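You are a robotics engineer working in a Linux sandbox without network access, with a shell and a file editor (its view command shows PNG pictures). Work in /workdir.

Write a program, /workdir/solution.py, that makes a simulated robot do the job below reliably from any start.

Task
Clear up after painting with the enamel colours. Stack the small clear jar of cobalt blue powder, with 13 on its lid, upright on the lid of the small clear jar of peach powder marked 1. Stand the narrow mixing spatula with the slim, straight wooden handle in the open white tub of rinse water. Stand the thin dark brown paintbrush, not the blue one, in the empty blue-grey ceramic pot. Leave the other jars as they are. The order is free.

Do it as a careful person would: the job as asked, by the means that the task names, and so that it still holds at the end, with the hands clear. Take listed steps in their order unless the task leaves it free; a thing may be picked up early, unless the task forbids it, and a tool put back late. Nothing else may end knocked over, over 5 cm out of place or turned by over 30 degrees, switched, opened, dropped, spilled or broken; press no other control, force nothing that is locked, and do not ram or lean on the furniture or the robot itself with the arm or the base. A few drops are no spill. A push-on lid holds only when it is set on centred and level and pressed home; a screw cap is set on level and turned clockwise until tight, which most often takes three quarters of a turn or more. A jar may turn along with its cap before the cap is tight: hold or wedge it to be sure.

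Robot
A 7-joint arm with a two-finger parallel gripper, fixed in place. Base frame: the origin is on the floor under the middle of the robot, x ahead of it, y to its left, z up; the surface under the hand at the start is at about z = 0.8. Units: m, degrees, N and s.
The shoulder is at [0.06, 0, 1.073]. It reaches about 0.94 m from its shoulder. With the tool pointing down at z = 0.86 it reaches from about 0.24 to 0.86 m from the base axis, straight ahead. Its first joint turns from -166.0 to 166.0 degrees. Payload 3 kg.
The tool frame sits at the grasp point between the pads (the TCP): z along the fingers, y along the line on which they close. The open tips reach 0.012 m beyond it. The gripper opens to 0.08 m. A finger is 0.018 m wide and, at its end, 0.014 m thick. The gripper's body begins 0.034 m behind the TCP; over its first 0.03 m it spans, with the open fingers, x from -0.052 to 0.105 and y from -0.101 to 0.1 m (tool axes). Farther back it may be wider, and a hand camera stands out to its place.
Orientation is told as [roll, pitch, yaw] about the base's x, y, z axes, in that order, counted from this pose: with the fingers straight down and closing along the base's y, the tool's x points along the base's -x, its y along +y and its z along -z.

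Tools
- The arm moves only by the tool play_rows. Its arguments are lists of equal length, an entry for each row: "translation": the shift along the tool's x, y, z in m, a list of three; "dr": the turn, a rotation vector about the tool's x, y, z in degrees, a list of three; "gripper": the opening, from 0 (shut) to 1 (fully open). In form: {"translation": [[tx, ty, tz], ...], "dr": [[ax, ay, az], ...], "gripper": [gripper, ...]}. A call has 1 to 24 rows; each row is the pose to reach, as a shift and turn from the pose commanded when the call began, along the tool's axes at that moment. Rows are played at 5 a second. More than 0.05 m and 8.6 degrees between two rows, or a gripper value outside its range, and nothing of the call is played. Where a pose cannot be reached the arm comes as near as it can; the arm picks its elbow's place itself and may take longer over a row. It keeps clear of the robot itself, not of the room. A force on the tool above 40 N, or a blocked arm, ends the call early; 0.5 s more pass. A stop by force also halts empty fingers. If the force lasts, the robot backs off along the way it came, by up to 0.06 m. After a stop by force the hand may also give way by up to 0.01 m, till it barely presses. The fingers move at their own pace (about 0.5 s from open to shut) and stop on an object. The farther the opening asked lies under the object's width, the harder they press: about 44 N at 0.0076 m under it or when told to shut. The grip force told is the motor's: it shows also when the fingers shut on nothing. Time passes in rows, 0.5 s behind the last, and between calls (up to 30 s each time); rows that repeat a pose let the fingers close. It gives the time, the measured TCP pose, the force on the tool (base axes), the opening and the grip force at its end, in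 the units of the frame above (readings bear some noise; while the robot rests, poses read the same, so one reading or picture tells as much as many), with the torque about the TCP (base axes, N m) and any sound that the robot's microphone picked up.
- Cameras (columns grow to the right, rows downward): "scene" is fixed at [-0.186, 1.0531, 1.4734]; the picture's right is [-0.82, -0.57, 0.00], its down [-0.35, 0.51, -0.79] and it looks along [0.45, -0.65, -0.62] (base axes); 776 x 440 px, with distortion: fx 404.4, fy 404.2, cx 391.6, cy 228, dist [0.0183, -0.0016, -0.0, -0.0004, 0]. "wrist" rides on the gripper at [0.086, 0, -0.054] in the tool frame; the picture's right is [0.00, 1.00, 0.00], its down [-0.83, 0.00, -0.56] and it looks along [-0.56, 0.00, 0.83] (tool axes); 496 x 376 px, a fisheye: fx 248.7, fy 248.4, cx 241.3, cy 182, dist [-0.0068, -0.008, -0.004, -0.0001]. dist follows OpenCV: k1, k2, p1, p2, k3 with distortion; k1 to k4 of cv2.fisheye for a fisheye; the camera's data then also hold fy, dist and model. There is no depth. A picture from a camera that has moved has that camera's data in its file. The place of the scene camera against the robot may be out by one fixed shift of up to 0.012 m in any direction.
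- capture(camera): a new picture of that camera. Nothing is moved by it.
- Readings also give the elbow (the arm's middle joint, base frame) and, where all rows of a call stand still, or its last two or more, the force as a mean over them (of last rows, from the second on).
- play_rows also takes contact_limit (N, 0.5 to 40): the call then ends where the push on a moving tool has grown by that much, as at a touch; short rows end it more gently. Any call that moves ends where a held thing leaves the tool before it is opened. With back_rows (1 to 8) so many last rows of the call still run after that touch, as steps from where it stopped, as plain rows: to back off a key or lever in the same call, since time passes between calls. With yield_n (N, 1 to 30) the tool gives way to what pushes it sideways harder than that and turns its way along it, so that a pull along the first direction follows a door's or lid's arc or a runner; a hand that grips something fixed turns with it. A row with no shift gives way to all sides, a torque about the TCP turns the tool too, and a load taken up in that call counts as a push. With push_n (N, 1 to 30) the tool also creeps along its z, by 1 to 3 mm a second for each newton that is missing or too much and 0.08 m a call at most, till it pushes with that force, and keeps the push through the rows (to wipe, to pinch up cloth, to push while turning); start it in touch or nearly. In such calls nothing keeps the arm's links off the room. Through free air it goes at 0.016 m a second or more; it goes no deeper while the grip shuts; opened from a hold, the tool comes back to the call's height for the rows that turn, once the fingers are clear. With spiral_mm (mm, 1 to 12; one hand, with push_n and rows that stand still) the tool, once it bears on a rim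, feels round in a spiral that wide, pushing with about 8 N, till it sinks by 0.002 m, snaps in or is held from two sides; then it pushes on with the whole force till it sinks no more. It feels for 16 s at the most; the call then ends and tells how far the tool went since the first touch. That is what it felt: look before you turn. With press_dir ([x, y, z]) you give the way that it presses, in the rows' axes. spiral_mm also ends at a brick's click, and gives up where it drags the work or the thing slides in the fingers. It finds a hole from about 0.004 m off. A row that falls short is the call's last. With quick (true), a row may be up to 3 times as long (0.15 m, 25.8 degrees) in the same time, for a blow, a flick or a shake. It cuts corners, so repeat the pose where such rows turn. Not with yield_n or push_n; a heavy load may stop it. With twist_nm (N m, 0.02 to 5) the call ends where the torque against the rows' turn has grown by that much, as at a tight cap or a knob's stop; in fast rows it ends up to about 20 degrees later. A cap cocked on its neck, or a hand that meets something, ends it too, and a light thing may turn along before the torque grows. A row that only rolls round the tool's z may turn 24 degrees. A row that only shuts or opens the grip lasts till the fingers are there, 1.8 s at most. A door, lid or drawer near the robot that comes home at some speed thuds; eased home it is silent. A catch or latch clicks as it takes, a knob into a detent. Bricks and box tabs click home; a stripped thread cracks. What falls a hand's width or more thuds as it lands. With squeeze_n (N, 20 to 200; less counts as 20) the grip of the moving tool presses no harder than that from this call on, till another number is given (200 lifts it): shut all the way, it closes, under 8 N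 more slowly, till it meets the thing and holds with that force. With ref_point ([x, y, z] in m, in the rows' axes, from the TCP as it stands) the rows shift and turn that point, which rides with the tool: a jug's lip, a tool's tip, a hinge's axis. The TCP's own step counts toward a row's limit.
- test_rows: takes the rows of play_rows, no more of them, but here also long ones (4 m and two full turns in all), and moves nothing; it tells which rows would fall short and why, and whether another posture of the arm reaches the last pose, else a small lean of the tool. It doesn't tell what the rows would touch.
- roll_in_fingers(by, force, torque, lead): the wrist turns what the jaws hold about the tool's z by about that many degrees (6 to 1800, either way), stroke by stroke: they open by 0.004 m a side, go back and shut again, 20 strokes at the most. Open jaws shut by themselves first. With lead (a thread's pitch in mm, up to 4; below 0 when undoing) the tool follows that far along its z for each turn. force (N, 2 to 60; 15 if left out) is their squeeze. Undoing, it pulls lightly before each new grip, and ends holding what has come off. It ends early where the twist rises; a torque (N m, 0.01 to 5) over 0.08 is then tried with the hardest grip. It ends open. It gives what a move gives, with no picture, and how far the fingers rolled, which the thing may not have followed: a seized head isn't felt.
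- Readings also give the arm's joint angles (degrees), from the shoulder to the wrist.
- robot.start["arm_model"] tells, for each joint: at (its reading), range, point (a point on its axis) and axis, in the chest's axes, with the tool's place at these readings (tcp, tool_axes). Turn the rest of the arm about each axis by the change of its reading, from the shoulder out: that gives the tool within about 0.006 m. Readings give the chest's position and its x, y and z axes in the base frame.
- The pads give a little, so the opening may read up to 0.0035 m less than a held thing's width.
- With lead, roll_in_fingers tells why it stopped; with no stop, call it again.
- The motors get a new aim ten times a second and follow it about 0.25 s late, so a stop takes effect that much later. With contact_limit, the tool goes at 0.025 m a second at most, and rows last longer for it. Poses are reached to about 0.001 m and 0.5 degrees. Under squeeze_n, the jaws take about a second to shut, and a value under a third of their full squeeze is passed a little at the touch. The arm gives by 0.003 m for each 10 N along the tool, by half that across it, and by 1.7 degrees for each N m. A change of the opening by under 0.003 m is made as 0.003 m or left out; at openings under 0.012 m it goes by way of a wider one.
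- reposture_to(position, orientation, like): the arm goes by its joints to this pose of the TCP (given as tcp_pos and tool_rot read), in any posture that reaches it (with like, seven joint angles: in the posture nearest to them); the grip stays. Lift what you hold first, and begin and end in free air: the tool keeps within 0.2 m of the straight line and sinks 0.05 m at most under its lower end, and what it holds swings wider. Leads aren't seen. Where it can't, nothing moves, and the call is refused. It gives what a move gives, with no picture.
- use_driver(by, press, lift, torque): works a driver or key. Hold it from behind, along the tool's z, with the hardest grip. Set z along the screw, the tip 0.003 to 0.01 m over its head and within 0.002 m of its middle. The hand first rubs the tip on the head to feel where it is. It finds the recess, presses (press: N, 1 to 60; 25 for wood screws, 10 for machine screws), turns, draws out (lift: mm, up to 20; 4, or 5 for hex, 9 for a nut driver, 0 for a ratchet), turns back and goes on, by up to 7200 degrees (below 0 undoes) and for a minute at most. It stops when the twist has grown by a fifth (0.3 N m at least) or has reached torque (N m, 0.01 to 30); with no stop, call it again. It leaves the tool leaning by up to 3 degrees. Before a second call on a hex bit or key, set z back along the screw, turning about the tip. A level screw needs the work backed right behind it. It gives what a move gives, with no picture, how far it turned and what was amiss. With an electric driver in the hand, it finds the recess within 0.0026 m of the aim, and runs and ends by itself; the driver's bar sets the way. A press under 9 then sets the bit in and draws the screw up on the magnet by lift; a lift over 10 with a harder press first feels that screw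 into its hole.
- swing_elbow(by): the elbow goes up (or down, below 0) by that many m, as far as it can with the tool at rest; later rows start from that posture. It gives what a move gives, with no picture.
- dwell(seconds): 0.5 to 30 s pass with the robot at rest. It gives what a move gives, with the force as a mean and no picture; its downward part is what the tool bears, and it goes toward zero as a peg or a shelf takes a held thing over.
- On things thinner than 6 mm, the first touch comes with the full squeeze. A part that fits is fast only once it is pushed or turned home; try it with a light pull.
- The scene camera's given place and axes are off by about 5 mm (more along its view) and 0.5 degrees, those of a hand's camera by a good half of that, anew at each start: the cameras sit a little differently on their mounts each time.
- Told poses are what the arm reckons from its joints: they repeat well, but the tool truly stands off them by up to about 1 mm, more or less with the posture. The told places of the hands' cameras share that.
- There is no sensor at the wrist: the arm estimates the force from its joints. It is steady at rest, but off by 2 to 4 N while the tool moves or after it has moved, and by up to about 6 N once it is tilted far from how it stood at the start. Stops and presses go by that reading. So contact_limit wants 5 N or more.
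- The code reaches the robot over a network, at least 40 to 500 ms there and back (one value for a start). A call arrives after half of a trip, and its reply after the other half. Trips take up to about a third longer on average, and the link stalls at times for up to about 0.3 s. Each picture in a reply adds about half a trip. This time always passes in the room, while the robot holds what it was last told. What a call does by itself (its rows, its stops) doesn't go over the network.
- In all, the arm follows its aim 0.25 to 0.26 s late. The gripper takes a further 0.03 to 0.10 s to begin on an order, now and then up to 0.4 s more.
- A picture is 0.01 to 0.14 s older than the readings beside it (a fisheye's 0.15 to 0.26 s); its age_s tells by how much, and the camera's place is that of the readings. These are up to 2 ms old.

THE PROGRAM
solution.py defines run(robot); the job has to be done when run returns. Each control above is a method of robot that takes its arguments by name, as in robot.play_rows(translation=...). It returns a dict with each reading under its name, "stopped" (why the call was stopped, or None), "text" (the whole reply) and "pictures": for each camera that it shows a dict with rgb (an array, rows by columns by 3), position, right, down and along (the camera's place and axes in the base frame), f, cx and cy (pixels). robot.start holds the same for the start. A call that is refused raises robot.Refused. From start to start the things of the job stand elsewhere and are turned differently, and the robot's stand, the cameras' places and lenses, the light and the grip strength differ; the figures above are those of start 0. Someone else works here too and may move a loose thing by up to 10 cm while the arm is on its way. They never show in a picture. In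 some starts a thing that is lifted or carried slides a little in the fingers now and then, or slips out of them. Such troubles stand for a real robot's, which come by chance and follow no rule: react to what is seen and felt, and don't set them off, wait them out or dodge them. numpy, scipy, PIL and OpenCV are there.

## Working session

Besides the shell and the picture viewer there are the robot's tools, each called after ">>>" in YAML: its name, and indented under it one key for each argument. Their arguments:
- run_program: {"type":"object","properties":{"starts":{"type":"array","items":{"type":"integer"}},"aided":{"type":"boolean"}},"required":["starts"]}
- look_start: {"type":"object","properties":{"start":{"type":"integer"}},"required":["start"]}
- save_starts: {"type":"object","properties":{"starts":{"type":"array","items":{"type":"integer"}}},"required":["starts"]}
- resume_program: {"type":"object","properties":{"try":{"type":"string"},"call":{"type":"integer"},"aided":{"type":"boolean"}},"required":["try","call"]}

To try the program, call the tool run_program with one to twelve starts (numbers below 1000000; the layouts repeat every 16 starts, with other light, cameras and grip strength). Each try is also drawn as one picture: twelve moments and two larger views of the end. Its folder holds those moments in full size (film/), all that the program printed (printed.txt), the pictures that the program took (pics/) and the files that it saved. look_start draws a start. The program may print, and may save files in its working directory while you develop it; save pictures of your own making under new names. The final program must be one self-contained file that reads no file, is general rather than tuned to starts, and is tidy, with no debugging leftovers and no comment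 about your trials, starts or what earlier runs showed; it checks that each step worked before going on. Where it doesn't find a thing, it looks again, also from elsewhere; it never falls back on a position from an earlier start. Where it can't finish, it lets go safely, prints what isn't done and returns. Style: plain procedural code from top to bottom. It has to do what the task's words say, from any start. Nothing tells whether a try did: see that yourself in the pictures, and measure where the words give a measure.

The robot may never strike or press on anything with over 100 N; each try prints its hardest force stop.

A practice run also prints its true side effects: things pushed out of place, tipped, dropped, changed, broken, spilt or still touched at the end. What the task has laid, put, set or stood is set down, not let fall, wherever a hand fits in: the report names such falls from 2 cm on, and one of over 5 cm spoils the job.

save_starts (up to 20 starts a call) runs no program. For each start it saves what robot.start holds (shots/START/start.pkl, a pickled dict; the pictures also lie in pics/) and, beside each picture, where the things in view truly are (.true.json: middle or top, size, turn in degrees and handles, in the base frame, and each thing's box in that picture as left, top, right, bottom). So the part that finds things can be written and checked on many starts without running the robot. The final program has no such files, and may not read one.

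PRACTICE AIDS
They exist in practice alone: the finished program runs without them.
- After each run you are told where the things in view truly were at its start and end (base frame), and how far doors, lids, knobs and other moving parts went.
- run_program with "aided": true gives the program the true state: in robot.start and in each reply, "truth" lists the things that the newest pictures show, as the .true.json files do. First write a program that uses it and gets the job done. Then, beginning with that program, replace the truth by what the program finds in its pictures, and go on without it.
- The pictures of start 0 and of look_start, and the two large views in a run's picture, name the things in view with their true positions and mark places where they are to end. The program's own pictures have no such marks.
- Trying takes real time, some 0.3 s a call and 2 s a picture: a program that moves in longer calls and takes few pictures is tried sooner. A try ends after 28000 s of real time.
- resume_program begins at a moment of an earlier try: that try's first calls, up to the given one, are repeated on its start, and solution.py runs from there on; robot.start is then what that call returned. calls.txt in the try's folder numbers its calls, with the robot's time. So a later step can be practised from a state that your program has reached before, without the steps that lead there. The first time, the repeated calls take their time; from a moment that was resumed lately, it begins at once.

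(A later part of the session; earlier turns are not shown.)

View /workdir/view/sc0.png

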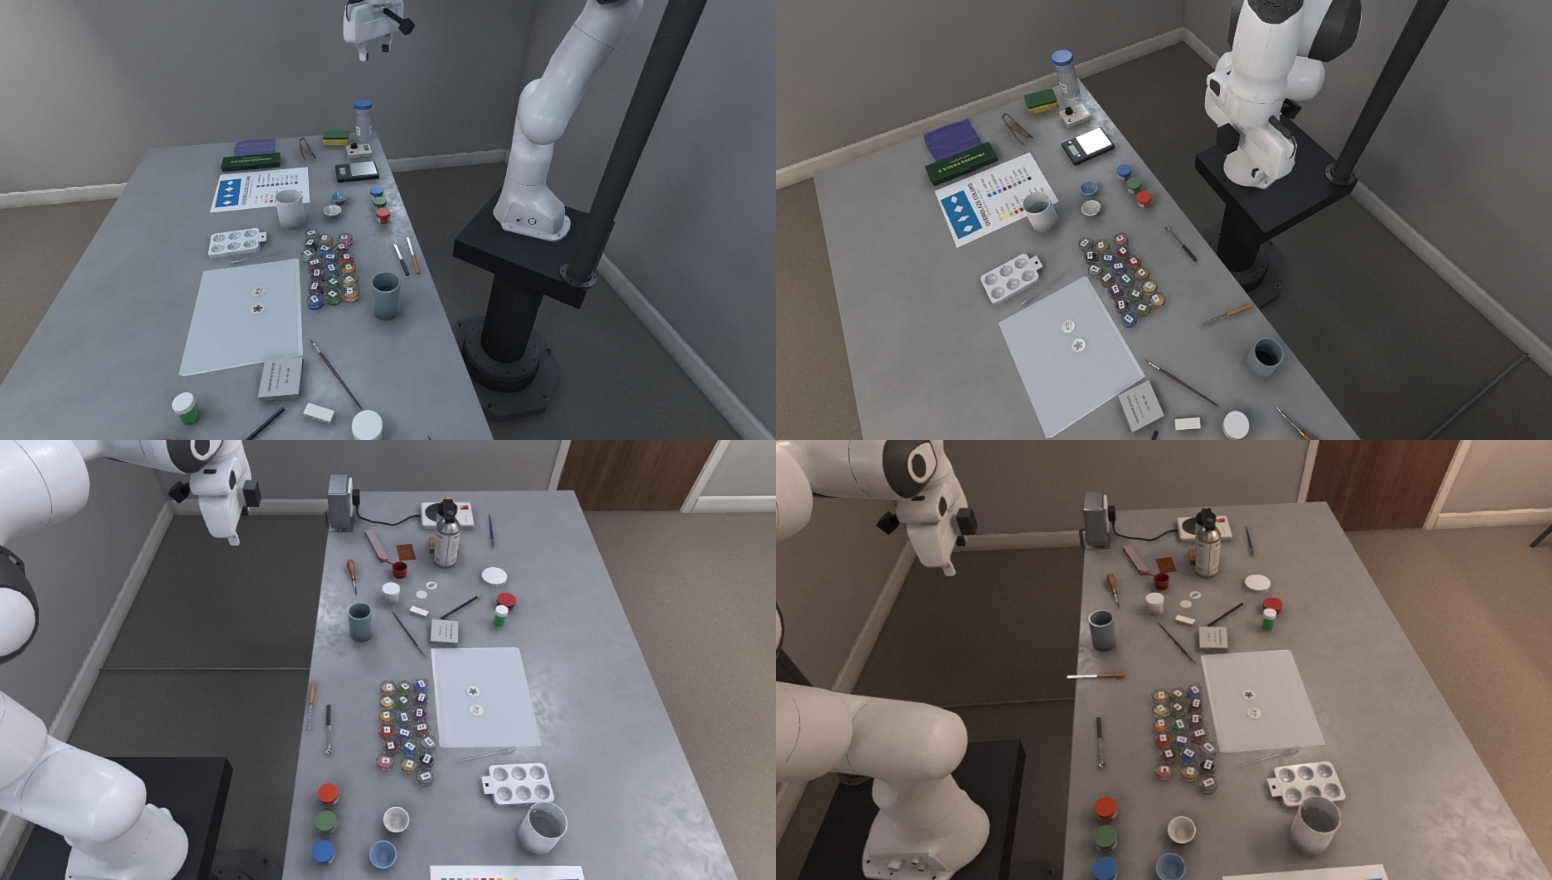

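View /workdir/view/sc1.png

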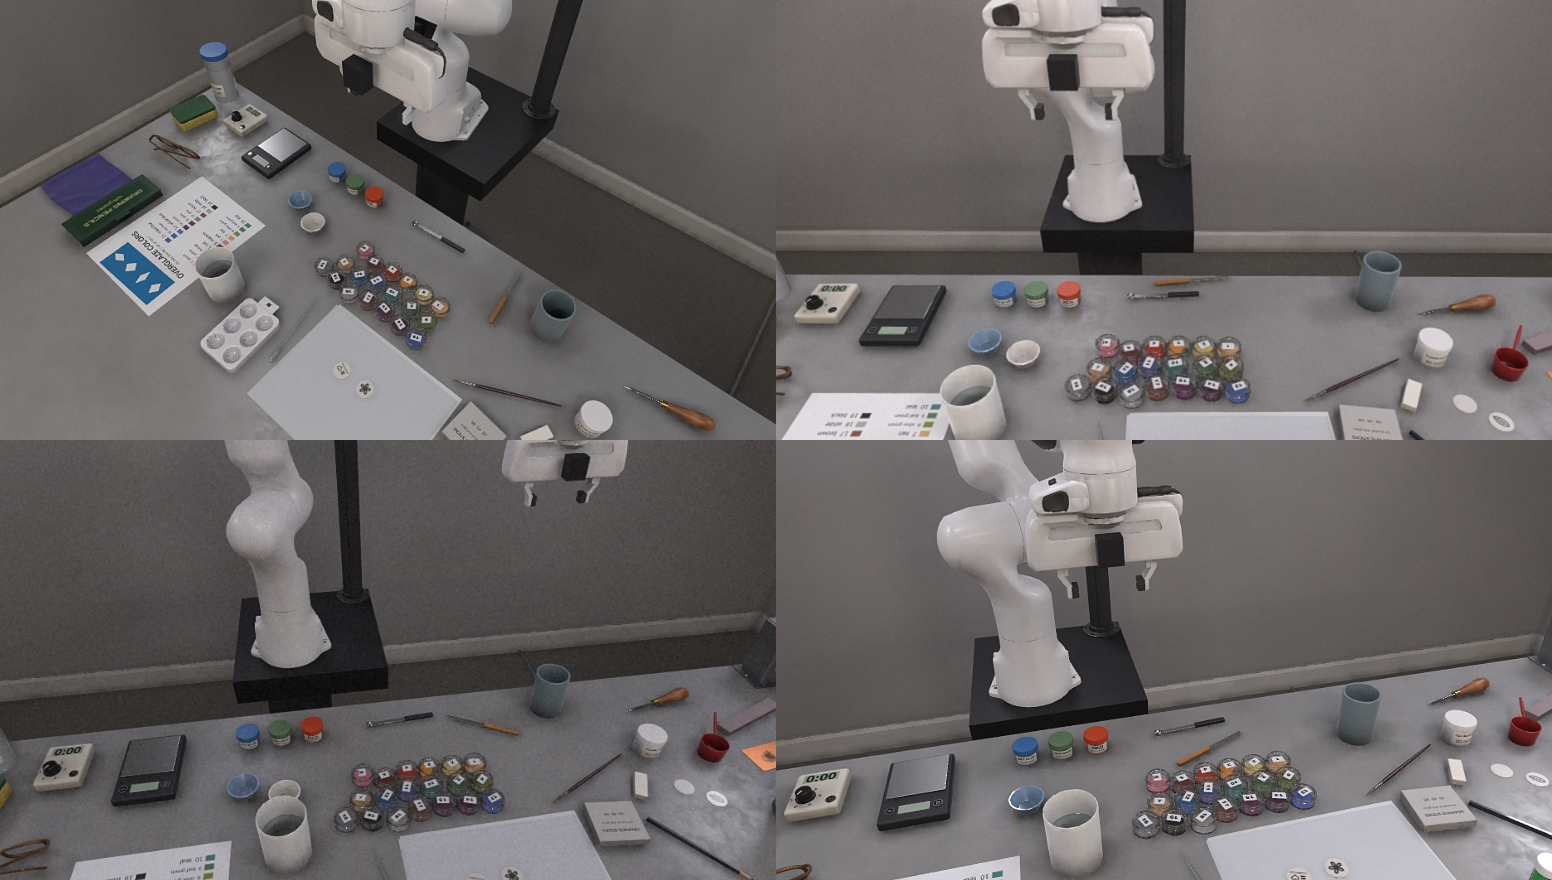

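View /workdir/view/sc2.png

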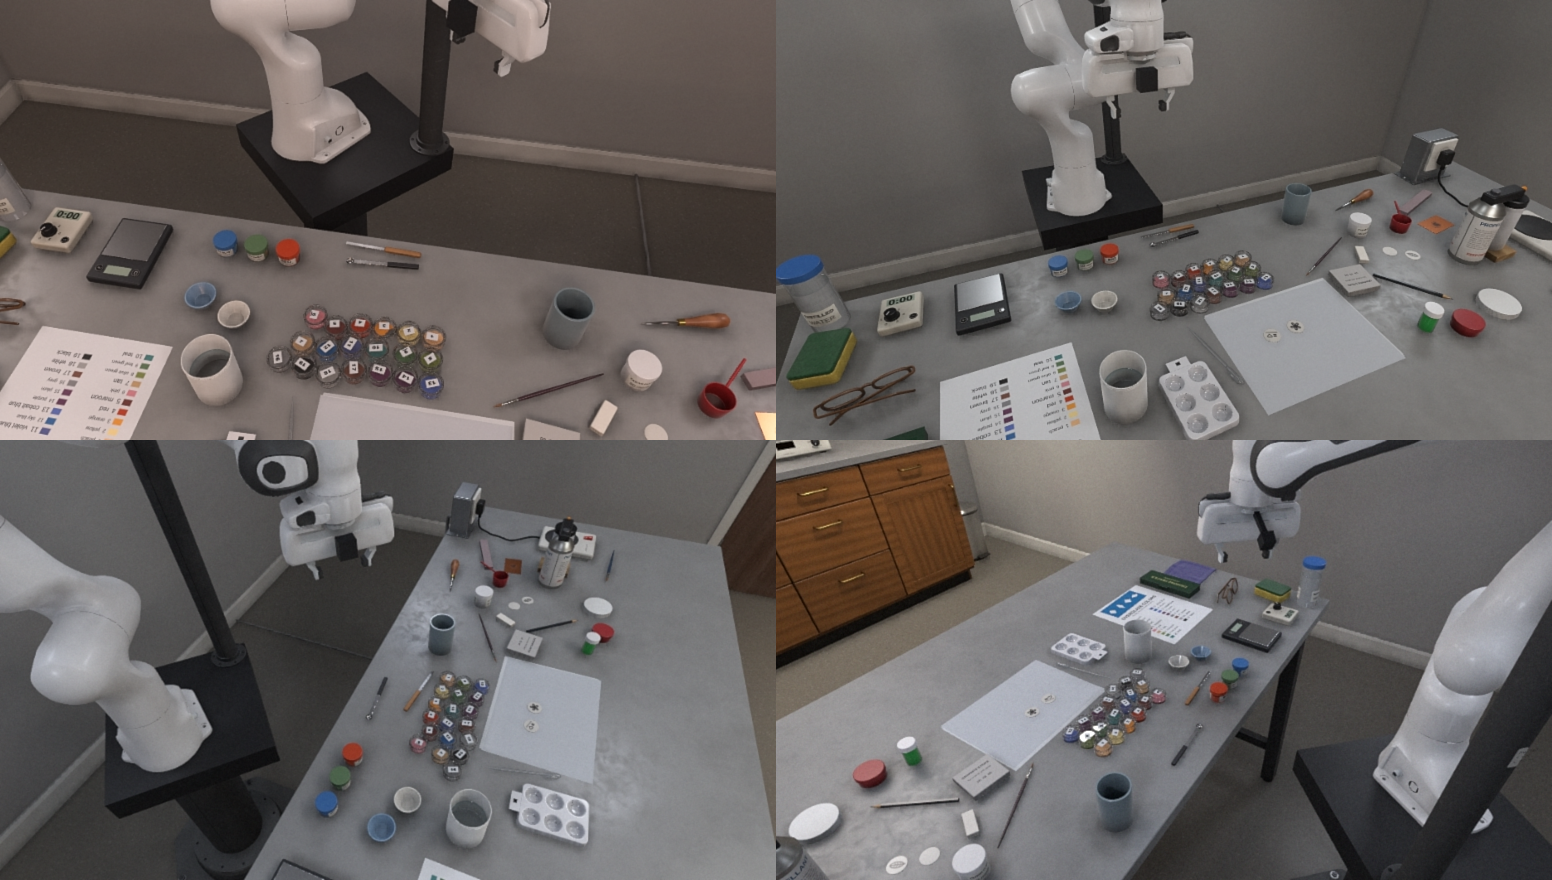

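View /workdir/view/sc3.png

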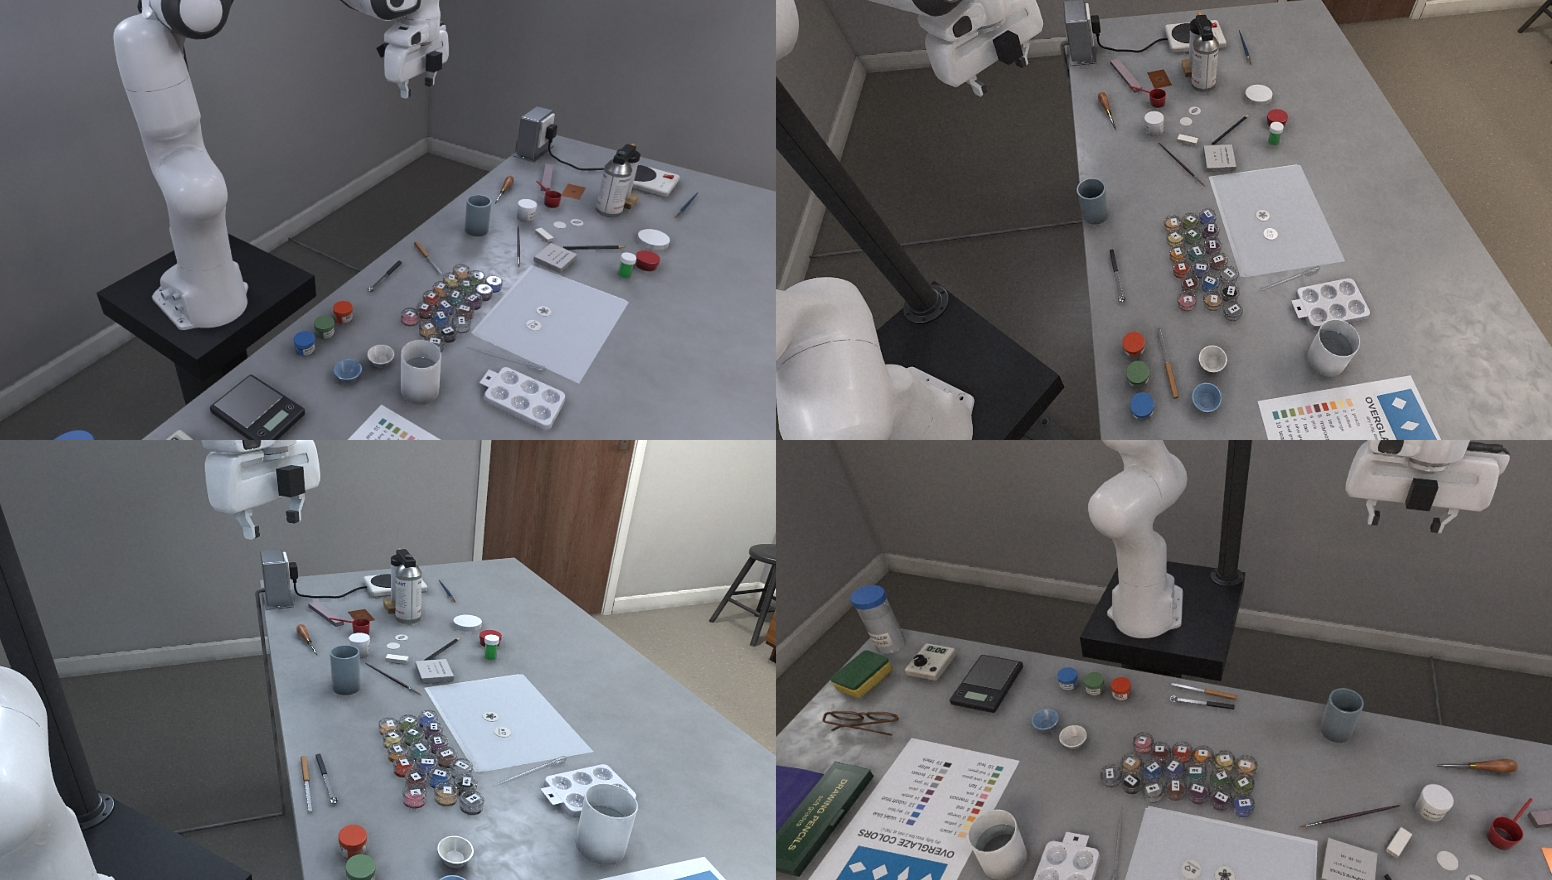

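```bash
cd /workdir; cat > dev/lib.py <<'E'
import numpy as np, cv2, pickle, json
from scipy.spatial.transform import Rotation as Rot
R0=np.diag([-1.,1.,-1.])
def rot_of(r): return Rot.from_euler('xyz',r['tool_rot'],degrees=True).as_matrix()@R0
def tool(yaw,tilt=0.):
    # tilt>0: camera side (+x) goes up
    return Rot.from_euler('z',yaw,degrees=True).as_matrix()@R0@Rot.from_euler('y',tilt,degrees=True).as_matrix()
S={}
def init(robot):
    S['r']=robot.start; S['p']=np.array(robot.start['tcp_pos']); S['R']=rot_of(robot.start); S['g']=1.
def move(robot,p,R=None,g=None,step=0.04,ang=8.,**kw):
    p=np.array(p,float); R=S['R'] if R is None else R
    g=S['g'] if g is None else g
    while True:
        d=S['R'].T@(p-S['p']); w=Rot.from_matrix(S['R'].T@R).as_rotvec(degrees=True)
        n=max(1,int(np.ceil(max(np.linalg.norm(d)/step,np.linalg.norm(w)/ang))))
        m=min(n,23)
        fr=[(i+1)/n for i in range(m)]; fr.append(fr[-1])
        r=robot.play_rows(translation=[(d*f).tolist() for f in fr],dr=[(w*f).tolist() for f in fr],gripper=[g]*len(fr),**kw)
        S['p']=S['p']+S['R']@d*fr[-1]; S['R']=S['R']@Rot.from_rotvec(w*fr[-1],degrees=True).as_matrix(); S['g']=g; S['r']=r
        if r['stopped']:
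            print('STOP',r['stopped']); S['p']=np.array(r['tcp_pos']); S['R']=rot_of(r); return r
        if m==n: return r
def truth(r):
    return {t['name']:t for t in (r['truth']['things'] if isinstance(r['truth'],dict) else r['truth'])}
E
cat dev/lib.py > solution.py; cat >> solution.py <<'E'
def run(robot):
    init(robot)
    print(type(robot.start['truth']), str(robot.start['truth'])[:500])
    print(tool(0,30))
    r=move(robot,[0.55,0.2,1.1],tool(0))
    print(r['text']); print({k:type(v) for k,v in r.items()}, list(r.get('pictures',{})))
    def cap(c):
        r=robot.capture(camera=c); return r
    r=cap('wrist'); print(r['text']); print(list(r))
    for p,y,t in [([0.62,0.26,1.0],0,0),([0.62,0.26,0.9],0,0),([0.64,0.26,0.86],0,0),([0.68,0.26,0.86],0,25),([0.65,0.42,0.88],0,25),([0.5,0.5,0.98],0,0),([0.43,0.2,0.88],0,0),([0.72,-0.09,0.98],0,0),([0.6,0.2,1.15],0,30)]:
        r=move(robot,[S['p'][0],S['p'][1],max(S['p'][2],p[2])]) if S['p'][2]<p[2] else None
        r=move(robot,[p[0],p[1],S['p'][2]],tool(y,t))
        r=move(robot,p,tool(y,t)); print(p,r['tcp_pos'],r['tool_rot'],r['joint angles'],r['clock'])
        cap('wrist')
    move(robot,[0.7,0.17,1.2],tool(90,0))
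    r=move(robot,[0.80,0.17,1.2],tool(90,0)); print(r['text'])
    cap('scene')
    r=move(robot,[0.80,0.17,1.2],tool(0,0)); cap('scene')
    r=move(robot,[0.80,0.17,1.2],tool(0,0),g=0.); cap('scene'); cap('wrist'); print(r['text'])
    print(robot.test_rows(translation=[[0,0,0.1],[-0.5,0,0.1]],dr=[[0,0,0],[0,0,0]],gripper=[1,1]))
E
```

```text
(no output)
```

>>> run_program:
  starts: [5]
  aided: true

```text
start 5: the program ran to its end; ended at 59 s after 42 calls; force stops 0; side effects: none; picture: runs/002_start5/film.png
truly, at the start (base frame, m): cobalt blue powder jar middle [0.661, 0.262, 0.809], turned -90.0 degrees; jar lid middle [0.583, 0.257, 0.815], turned -90.0 degrees; mixing spatula middle [0.41, 0.202, 0.804], turned 99.0 degrees; rinse water tub middle [0.72, -0.095, 0.844], turned -90.0 degrees; fine brush middle [0.635, 0.436, 0.803], turned -63.0 degrees; brush pot middle [0.457, 0.516, 0.842], turned 177.0 degrees; red paint pot lid middle [0.465, -0.01, 0.827], turned -90.0 degrees; jar lid middle [0.577, 0.067, 0.815], turned -90.0 degrees; leaf green paint pot lid middle [0.465, -0.066, 0.827], turned -90.0 degrees; jar lid middle [0.591, 0.103, 0.815], turned -90.0 degrees; red paint pot middle [0.465, -0.01, 0.815], turned -90.0 degrees; jar lid middle [0.627, 0.059, 0.815], turned -90.0 degrees; pink powder jar middle [0.578, 0.066, 0.809], turned -90.0 degrees; jar lid middle [0.581, 0.14, 0.815], turned -90.0 degrees; jar lid middle [0.63, 0.098, 0.815], turned -90.0 degrees; jar lid middle [0.619, 0.134, 0.815], turned -90.0 degrees
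truly, at the end (base frame, m): cobalt blue powder jar middle [0.661, 0.262, 0.809], turned -90.0 degrees; jar lid middle [0.583, 0.257, 0.815], turned -90.0 degrees; mixing spatula middle [0.41, 0.202, 0.804], turned 99.0 degrees; rinse water tub middle [0.72, -0.095, 0.844], turned -90.0 degrees; fine brush middle [0.635, 0.436, 0.803], turned -63.0 degrees; brush pot middle [0.457, 0.516, 0.842], turned 177.0 degrees; heart disc middle [0.786, 0.201, 0.802], turned -110.0 degrees; jar lid middle [0.671, 0.11, 0.815], turned -90.0 degrees; jar lid middle [0.658, 0.146, 0.815], turned -90.0 degrees; jar lid middle [0.655, 0.186, 0.815], turned -90.0 degrees; pipette middle [0.784, 0.083, 0.804], turned -168.0 degrees; jar lid middle [0.659, 0.224, 0.815], turned -90.0 degrees; flower disc middle [0.784, 0.253, 0.802], turned -80.0 degrees; paper sheet middle [0.809, 0.247, 0.801], its own corners [[0.699, 0.385, 0.801], [0.702, 0.106, 0.803], [0.918, 0.108, 0.801], [0.915, 0.388, 0.801]], 100% lying open; paper sheet middle [0.806, 0.247, 0.801], its own corners [[0.695, 0.384, 0.801], [0.701, 0.105, 0.802], [0.916, 0.11, 0.8], [0.911, 0.389, 0.8]], 100% lying open; paper sheet middle [0.801, 0.25, 0.8], its own corners [[0.691, 0.387, 0.8], [0.696, 0.108, 0.801], [0.911, 0.112, 0.8], [0.907, 0.391, 0.8]], 100% lying open
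.0, 'tilt': 0, 'foot_top_z': [0.81, 0.82]}, {'name': 'mixing spatula', 'centre': [0.41, 0.202, 0.804], 'size': [0.135, 0.01, 0.008], 'yaw': 99.0, 'tilt': 0, 'foot_top_z': [0.8, 0.808]}, {'name': 'rinse water tub', 'centre': [0.72, -0.095, 0.844], 'size': [0.068, 0.068, 0.088], 'yaw': -90.0, 'tilt': 0, 'foot_top_z': [0.8, 0.888]}, {'name': 'fine brush', 'centre': [0.635, 0.436, 0.803], 'size': [0.182, 0.006, 0.006], 'yaw': -63.0, 'tilt': 9, 'foot_top_z': [0.798, 0.807]}, {'name': 'brush pot', 'centre': [0.457, 0.516, 0.842], 'size': [0.06, 0.06, 0.085], 'yaw': 177.0, 'tilt': 0, 'foot_top_z': [0.8, 0.885]}, {'name': 'heart disc', 'centre': [0.786, 0.201, 0.802], 'size': [0.032, 0.032, 0.002], 'yaw': -110.0, 'tilt': 0, 'foot_top_z': [0.801, 0.802]}, {'name': 'jar lid', 'centre': [0.671, 0.11, 0.815], 'size': [0.038, 0.038, 0.01], 'yaw': -90.0, 'tilt': 0, 'foot_top_z': [0.81, 0.82]}, {'name': 'jar lid', 'centre': [0.658, 0.146, 0.815], 'size': [0.038, 0.038, 0.01], 'yaw': -90.0, 'tilt': 0, 'foot_top_z': [0.81, 0.82]}, {'name': 'jar lid', 'centre': [0.655, 0.186, 0.815], 'size': [0.038, 0.038, 0.01], 'yaw': -90.0, 'tilt': 0, 'foot_top_z': [0.81, 0.82]}, {'name': 'pipette', 'centre': [0.784, 0.083, 0.804], 'size': [0.152, 0.009, 0.012], 'yaw': -168.0, 'tilt': 26, 'foot_top_z': [0.795, 0.814]}, {'name': 'jar lid', 'centre': [0.659, 0.224, 0.815], 'size': [0.038, 0.038, 0.01], 'yaw': -90.0, 'tilt': 0, 'foot_top_z': [0.81, 0.82]}, {'name': 'flower disc', 'centre': [0.784, 0.253, 0.802], 'size': [0.032, 0.032, 0.002], 'yaw': -80.0, 'tilt': 0, 'foot_top_z': [0.801, 0.802]}, {'name': 'paper sheet', 'centre': [0.809, 0.247, 0.801], 'corners': [[0.918, 0.108, 0.801], [0.915, 0.388, 0.801], [0.699, 0.385, 0.801], [0.702, 0.106, 0.803]], 'top_z': 0.805, 'own_corners': [[0.699, 0.385, 0.801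], [0.702, 0.106, 0.803], [0.918, 0.108, 0.801], [0.915, 0.388, 0.801]], 'lies_open': 1.0}, {'name': 'paper sheet', 'centre': [0.806, 0.247, 0.801], 'corners': [[0.916, 0.11, 0.8], [0.911, 0.389, 0.8], [0.695, 0.384, 0.801], [0.701, 0.105, 0.802]], 'top_z': 0.803, 'own_corners': [[0.695, 0.384, 0.801], [0.701, 0.105, 0.802], [0.916, 0.11, 0.8], [0.911, 0.389, 0.8]], 'lies_open': 1.0}, {'name': 'paper sheet', 'centre': [0.801, 0.25, 0.8], 'corners': [[0.911, 0.112, 0.8], [0.907, 0.391, 0.8], [0.691, 0.387, 0.8], [0.696, 0.108, 0.801]], 'top_z': 0.802, 'own_corners': [[0.691, 0.387, 0.8], [0.696, 0.108, 0.801], [0.911, 0.112, 0.8], [0.907, 0.391, 0.8]], 'lies_open': 1.0}], 'pictures': {}}
```

```bash
cd /workdir; ls runs/002_start5 runs/002_start5/pics; cut -c1-400 runs/002_start5/printed.txt; cat runs/002_start5/calls.txt | cut -c1-150 | head -20
```

```text
runs/002_start5:
calls.txt
film
film.png
pics
printed.txt
solution.py

runs/002_start5/pics:
000_scene.json
000_scene.png
000_wrist.json
000_wrist.png
002_wrist.json
002_wrist.png
006_wrist.json
006_wrist.png
009_wrist.json
009_wrist.png
013_wrist.json
013_wrist.png
017_wrist.json
017_wrist.png
022_wrist.json
022_wrist.png
027_wrist.json
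027_wrist.png
030_wrist.json
030_wrist.png
036_wrist.json
036_wrist.png
041_wrist.json
041_wrist.png
045_scene.json
045_scene.png
047_scene.json
047_scene.png
049_scene.json
049_scene.png
050_wrist.json
050_wrist.png
<class 'list'> [{'name': 'cobalt blue powder jar', 'centre': [0.661, 0.262, 0.809], 'size': [0.037, 0.037, 0.018], 'yaw': -90.0, 'tilt': 0, 'foot_top_z': [0.8, 0.818]}, {'name': 'jar lid', 'centre': [0.583, 0.257, 0.815], 'size': [0.038, 0.038, 0.01], 'yaw': -90.0, 'tilt': 0, 'foot_top_z': [0.81, 0.82]}, {'name': 'mixing spatula', 'centre': [0.41, 0.202, 0.804], 'size': [0.135, 0.01, 0.008], 'yaw'
[[-0.8660254  0.        -0.5      ]
 [ 0.         1.         0.       ]
 [ 0.5        0.        -0.8660254]]
clock: 1.9
tcp_pos: [0.5501, 0.2007, 1.0996]
tool_rot: [0.0, -0.1, 0.0]
force: [-0.9, -0.8, 0.6]
torque: [0.28, -0.04, -0.08]
finger_gap: 0.08
grasp_force: 0.0
joint angles: [10.3, -4.4, 11.6, 119.4, 1.0, 64.8, 21.5]
elbow: [0.1118, 0.027, 1.3939]
joints allow a turn about the tool's z of: [90.0, -230.0]
chest position: [0.0001, 0.0, 1.0729]
chest axes: [[1.0, 0.0001, 0.0], [-0.0001, 1.0, 0.0], [0.0, 0.0, 1.0]]
{'stopped': <class 'NoneType'>, 'text': <class 'str'>, 'clock': <class 'float'>, 'tcp_pos': <class 'list'>, 'tool_rot': <class 'list'>, 'force': <class 'list'>, 'torque': <class 'list'>, 'finger_gap': <class 'float'>, 'grasp_force': <class 'float'>, 'joint angles': <class 'list'>, 'elbow': <class 'list'>, "joints allow a turn about the tool's z of": <class 'list'>, 'chest position': <class 'list'>
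taken
['stopped', 'text', 'taken', 'truth', 'pictures']
[0.62, 0.26, 1.0] [0.6193, 0.2601, 0.9998] [0.1, -0.1, 0.0] [13.0, 16.1, 12.9, 108.6, -4.2, 55.7, 27.8] 5.7
[0.62, 0.26, 0.9] [0.6197, 0.2598, 0.8995] [0.0, -0.1, 0.0] [14.0, 24.5, 11.5, 112.3, -6.9, 43.7, 29.4] 9.2
[0.64, 0.26, 0.86] [0.6399, 0.26, 0.8604] [0.1, -0.1, 0.0] [14.4, 31.2, 10.3, 108.1, -8.1, 41.2, 29.3] 12.4
[0.68, 0.26, 0.86] [0.6803, 0.26, 0.8601] [0.2, 25.1, 0.3] [12.1, 52.6, 12.6, 68.1, -0.8, 83.4, 21.9] 16.1
[0.65, 0.42, 0.88] [0.6499, 0.4203, 0.8801] [0.2, 25.1, 0.3] [26.0, 67.5, 14.6, 38.6, 0.4, 95.7, 34.0] 21.3
[0.5, 0.5, 0.98] [0.4981, 0.4991, 0.9575] [0.1, -0.1, -0.2] [34.3, 27.4, 16.5, 98.8, -9.2, 55.0, 54.6] 27.2
[0.43, 0.2, 0.88] [0.4278, 0.1996, 0.8556] [0.1, -0.1, -0.2] [18.2, 3.8, 10.0, 153.0, -1.7, 23.0, 29.9] 32.2
[0.72, -0.09, 0.98] [0.7171, -0.0912, 0.9565] [0.0, -0.2, -0.2] [-2.6, 26.6, -6.1, 99.1, 3.4, 54.4, -9.8] 39.0
[0.6, 0.2, 1.15] [0.5975, 0.1989, 1.1265] [0.1, 29.6, 0.1] [13.7, 23.1, 4.1, 76.7, 7.6, 108.4, 18.4] 45.5
clock: 51.4
tcp_pos: [0.7779, 0.1685, 1.1765]
tool_rot: [-0.2, 0.0, 89.7]
force: [-0.3, 0.2, 0.4]
torque: [0.12, -0.07, -0.05]
finger_gap: 0.08
grasp_force: 0.0
joint angles: [10.2, 51.1, 10.8, 24.7, -8.8, 104.3, -74.9]
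elbow: [0.349, 0.068, 1.2081]
out of reach, approached as far as the arm can: row 3 (row 3: the arm is stretched; short by 0.019 m and 0.0 degrees)
joints allow a turn about the tool's z of: [200.0, -130.0]
chest position: [0.0, 0.0, 1.0729]
chest axes: [[1.0, 0.0, 0.0001], [0.0, 1.0, 0.0], [-0.0001, 0.0, 1.0]]
clock: 57.6
tcp_pos: [0.778, 0.1682, 1.1771]
tool_rot: [0.2, -0.3, -0.2]
force: [-2.0, -0.2, 0.8]
mean force: [-2.06, -0.11, 0.71]
torque: [0.25, -0.21, 0.05]
finger_gap: 0.0
grasp_force: 32.2
joint angles: [13.3, 47.4, -0.6, 31.0, 0.6, 101.2, 13.2]
elbow: [0.3409, 0.0658, 1.226]
joints allow a turn about the tool's z of: [110.0, -220.0]
chest position: [0.0001, 0.0, 1.0729]
chest axes: [[1.0, 0.0, 0.0], [0.0, 1.0, 0.0], [0.0, 0.0, 1.0]]
{'stopped': None, 'text': 'would fall short: row 2 (row 2: the arm is stretched; short by 0.46 m and 0.0 degrees; no clear posture reaches the last pose from here)', 'would fall short': 'row 2 (row 2: the arm is stretched; short by 0.46 m and 0.0 degrees; no clear posture reaches the last pose from here)', 'truth': [{'name': 'cobalt blue powder jar', 'centre': [0.661, 0.262, 0.809], 'size': [0.037
1 1.9 s play_rows
2 2.3 s capture
3 4.1 s play_rows
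4 5.7 s play_rows
5 6.1 s capture
6 7.6 s play_rows
7 9.2 s play_rows
8 9.6 s capture
9 11.0 s play_rows
10 12.4 s play_rows
11 12.8 s capture
12 14.9 s play_rows
13 16.1 s play_rows
14 16.4 s capture
15 17.9 s play_rows
16 20.0 s play_rows
17 21.3 s play_rows
18 21.6 s capture
19 23.4 s play_rows
20 26.0 s play_rows
```

```bash
cd /workdir; cat > dev/mont.py <<'E'
import sys
from PIL import Image, ImageDraw
out=sys.argv[1]; cols=int(sys.argv[2]); sc=float(sys.argv[3]); fs=sys.argv[4:]
ims=[Image.open(f).convert('RGB') for f in fs]
w=int(max(i.width for i in ims)*sc); h=int(max(i.height for i in ims)*sc)
M=Image.new('RGB',(w*cols,h*((len(ims)+cols-1)//cols)))
for k,(i,f) in enumerate(zip(ims,fs)):
    j=i.resize((int(i.width*sc),int(i.height*sc)),Image.LANCZOS); ImageDraw.Draw(j).text((2,2),'/'.join(f.split('/')[-3::2]),fill=(255,255,0))
    M.paste(j,((k%cols)*w,(k//cols)*h))
M.save(out)
E
P=runs/002_start5/pics; python3 dev/mont.py view/a.png 2 1.7 $P/{006,009,013,017}_wrist.png;  python3 dev/mont.py view/b.png 2 1.7 $P/{022,027,030,036}_wrist.png; python3 dev/mont.py view/c.png 2 1 $P/{045,047,049}_scene.png $P/050_wrist.png
```

```text
(no output)
```

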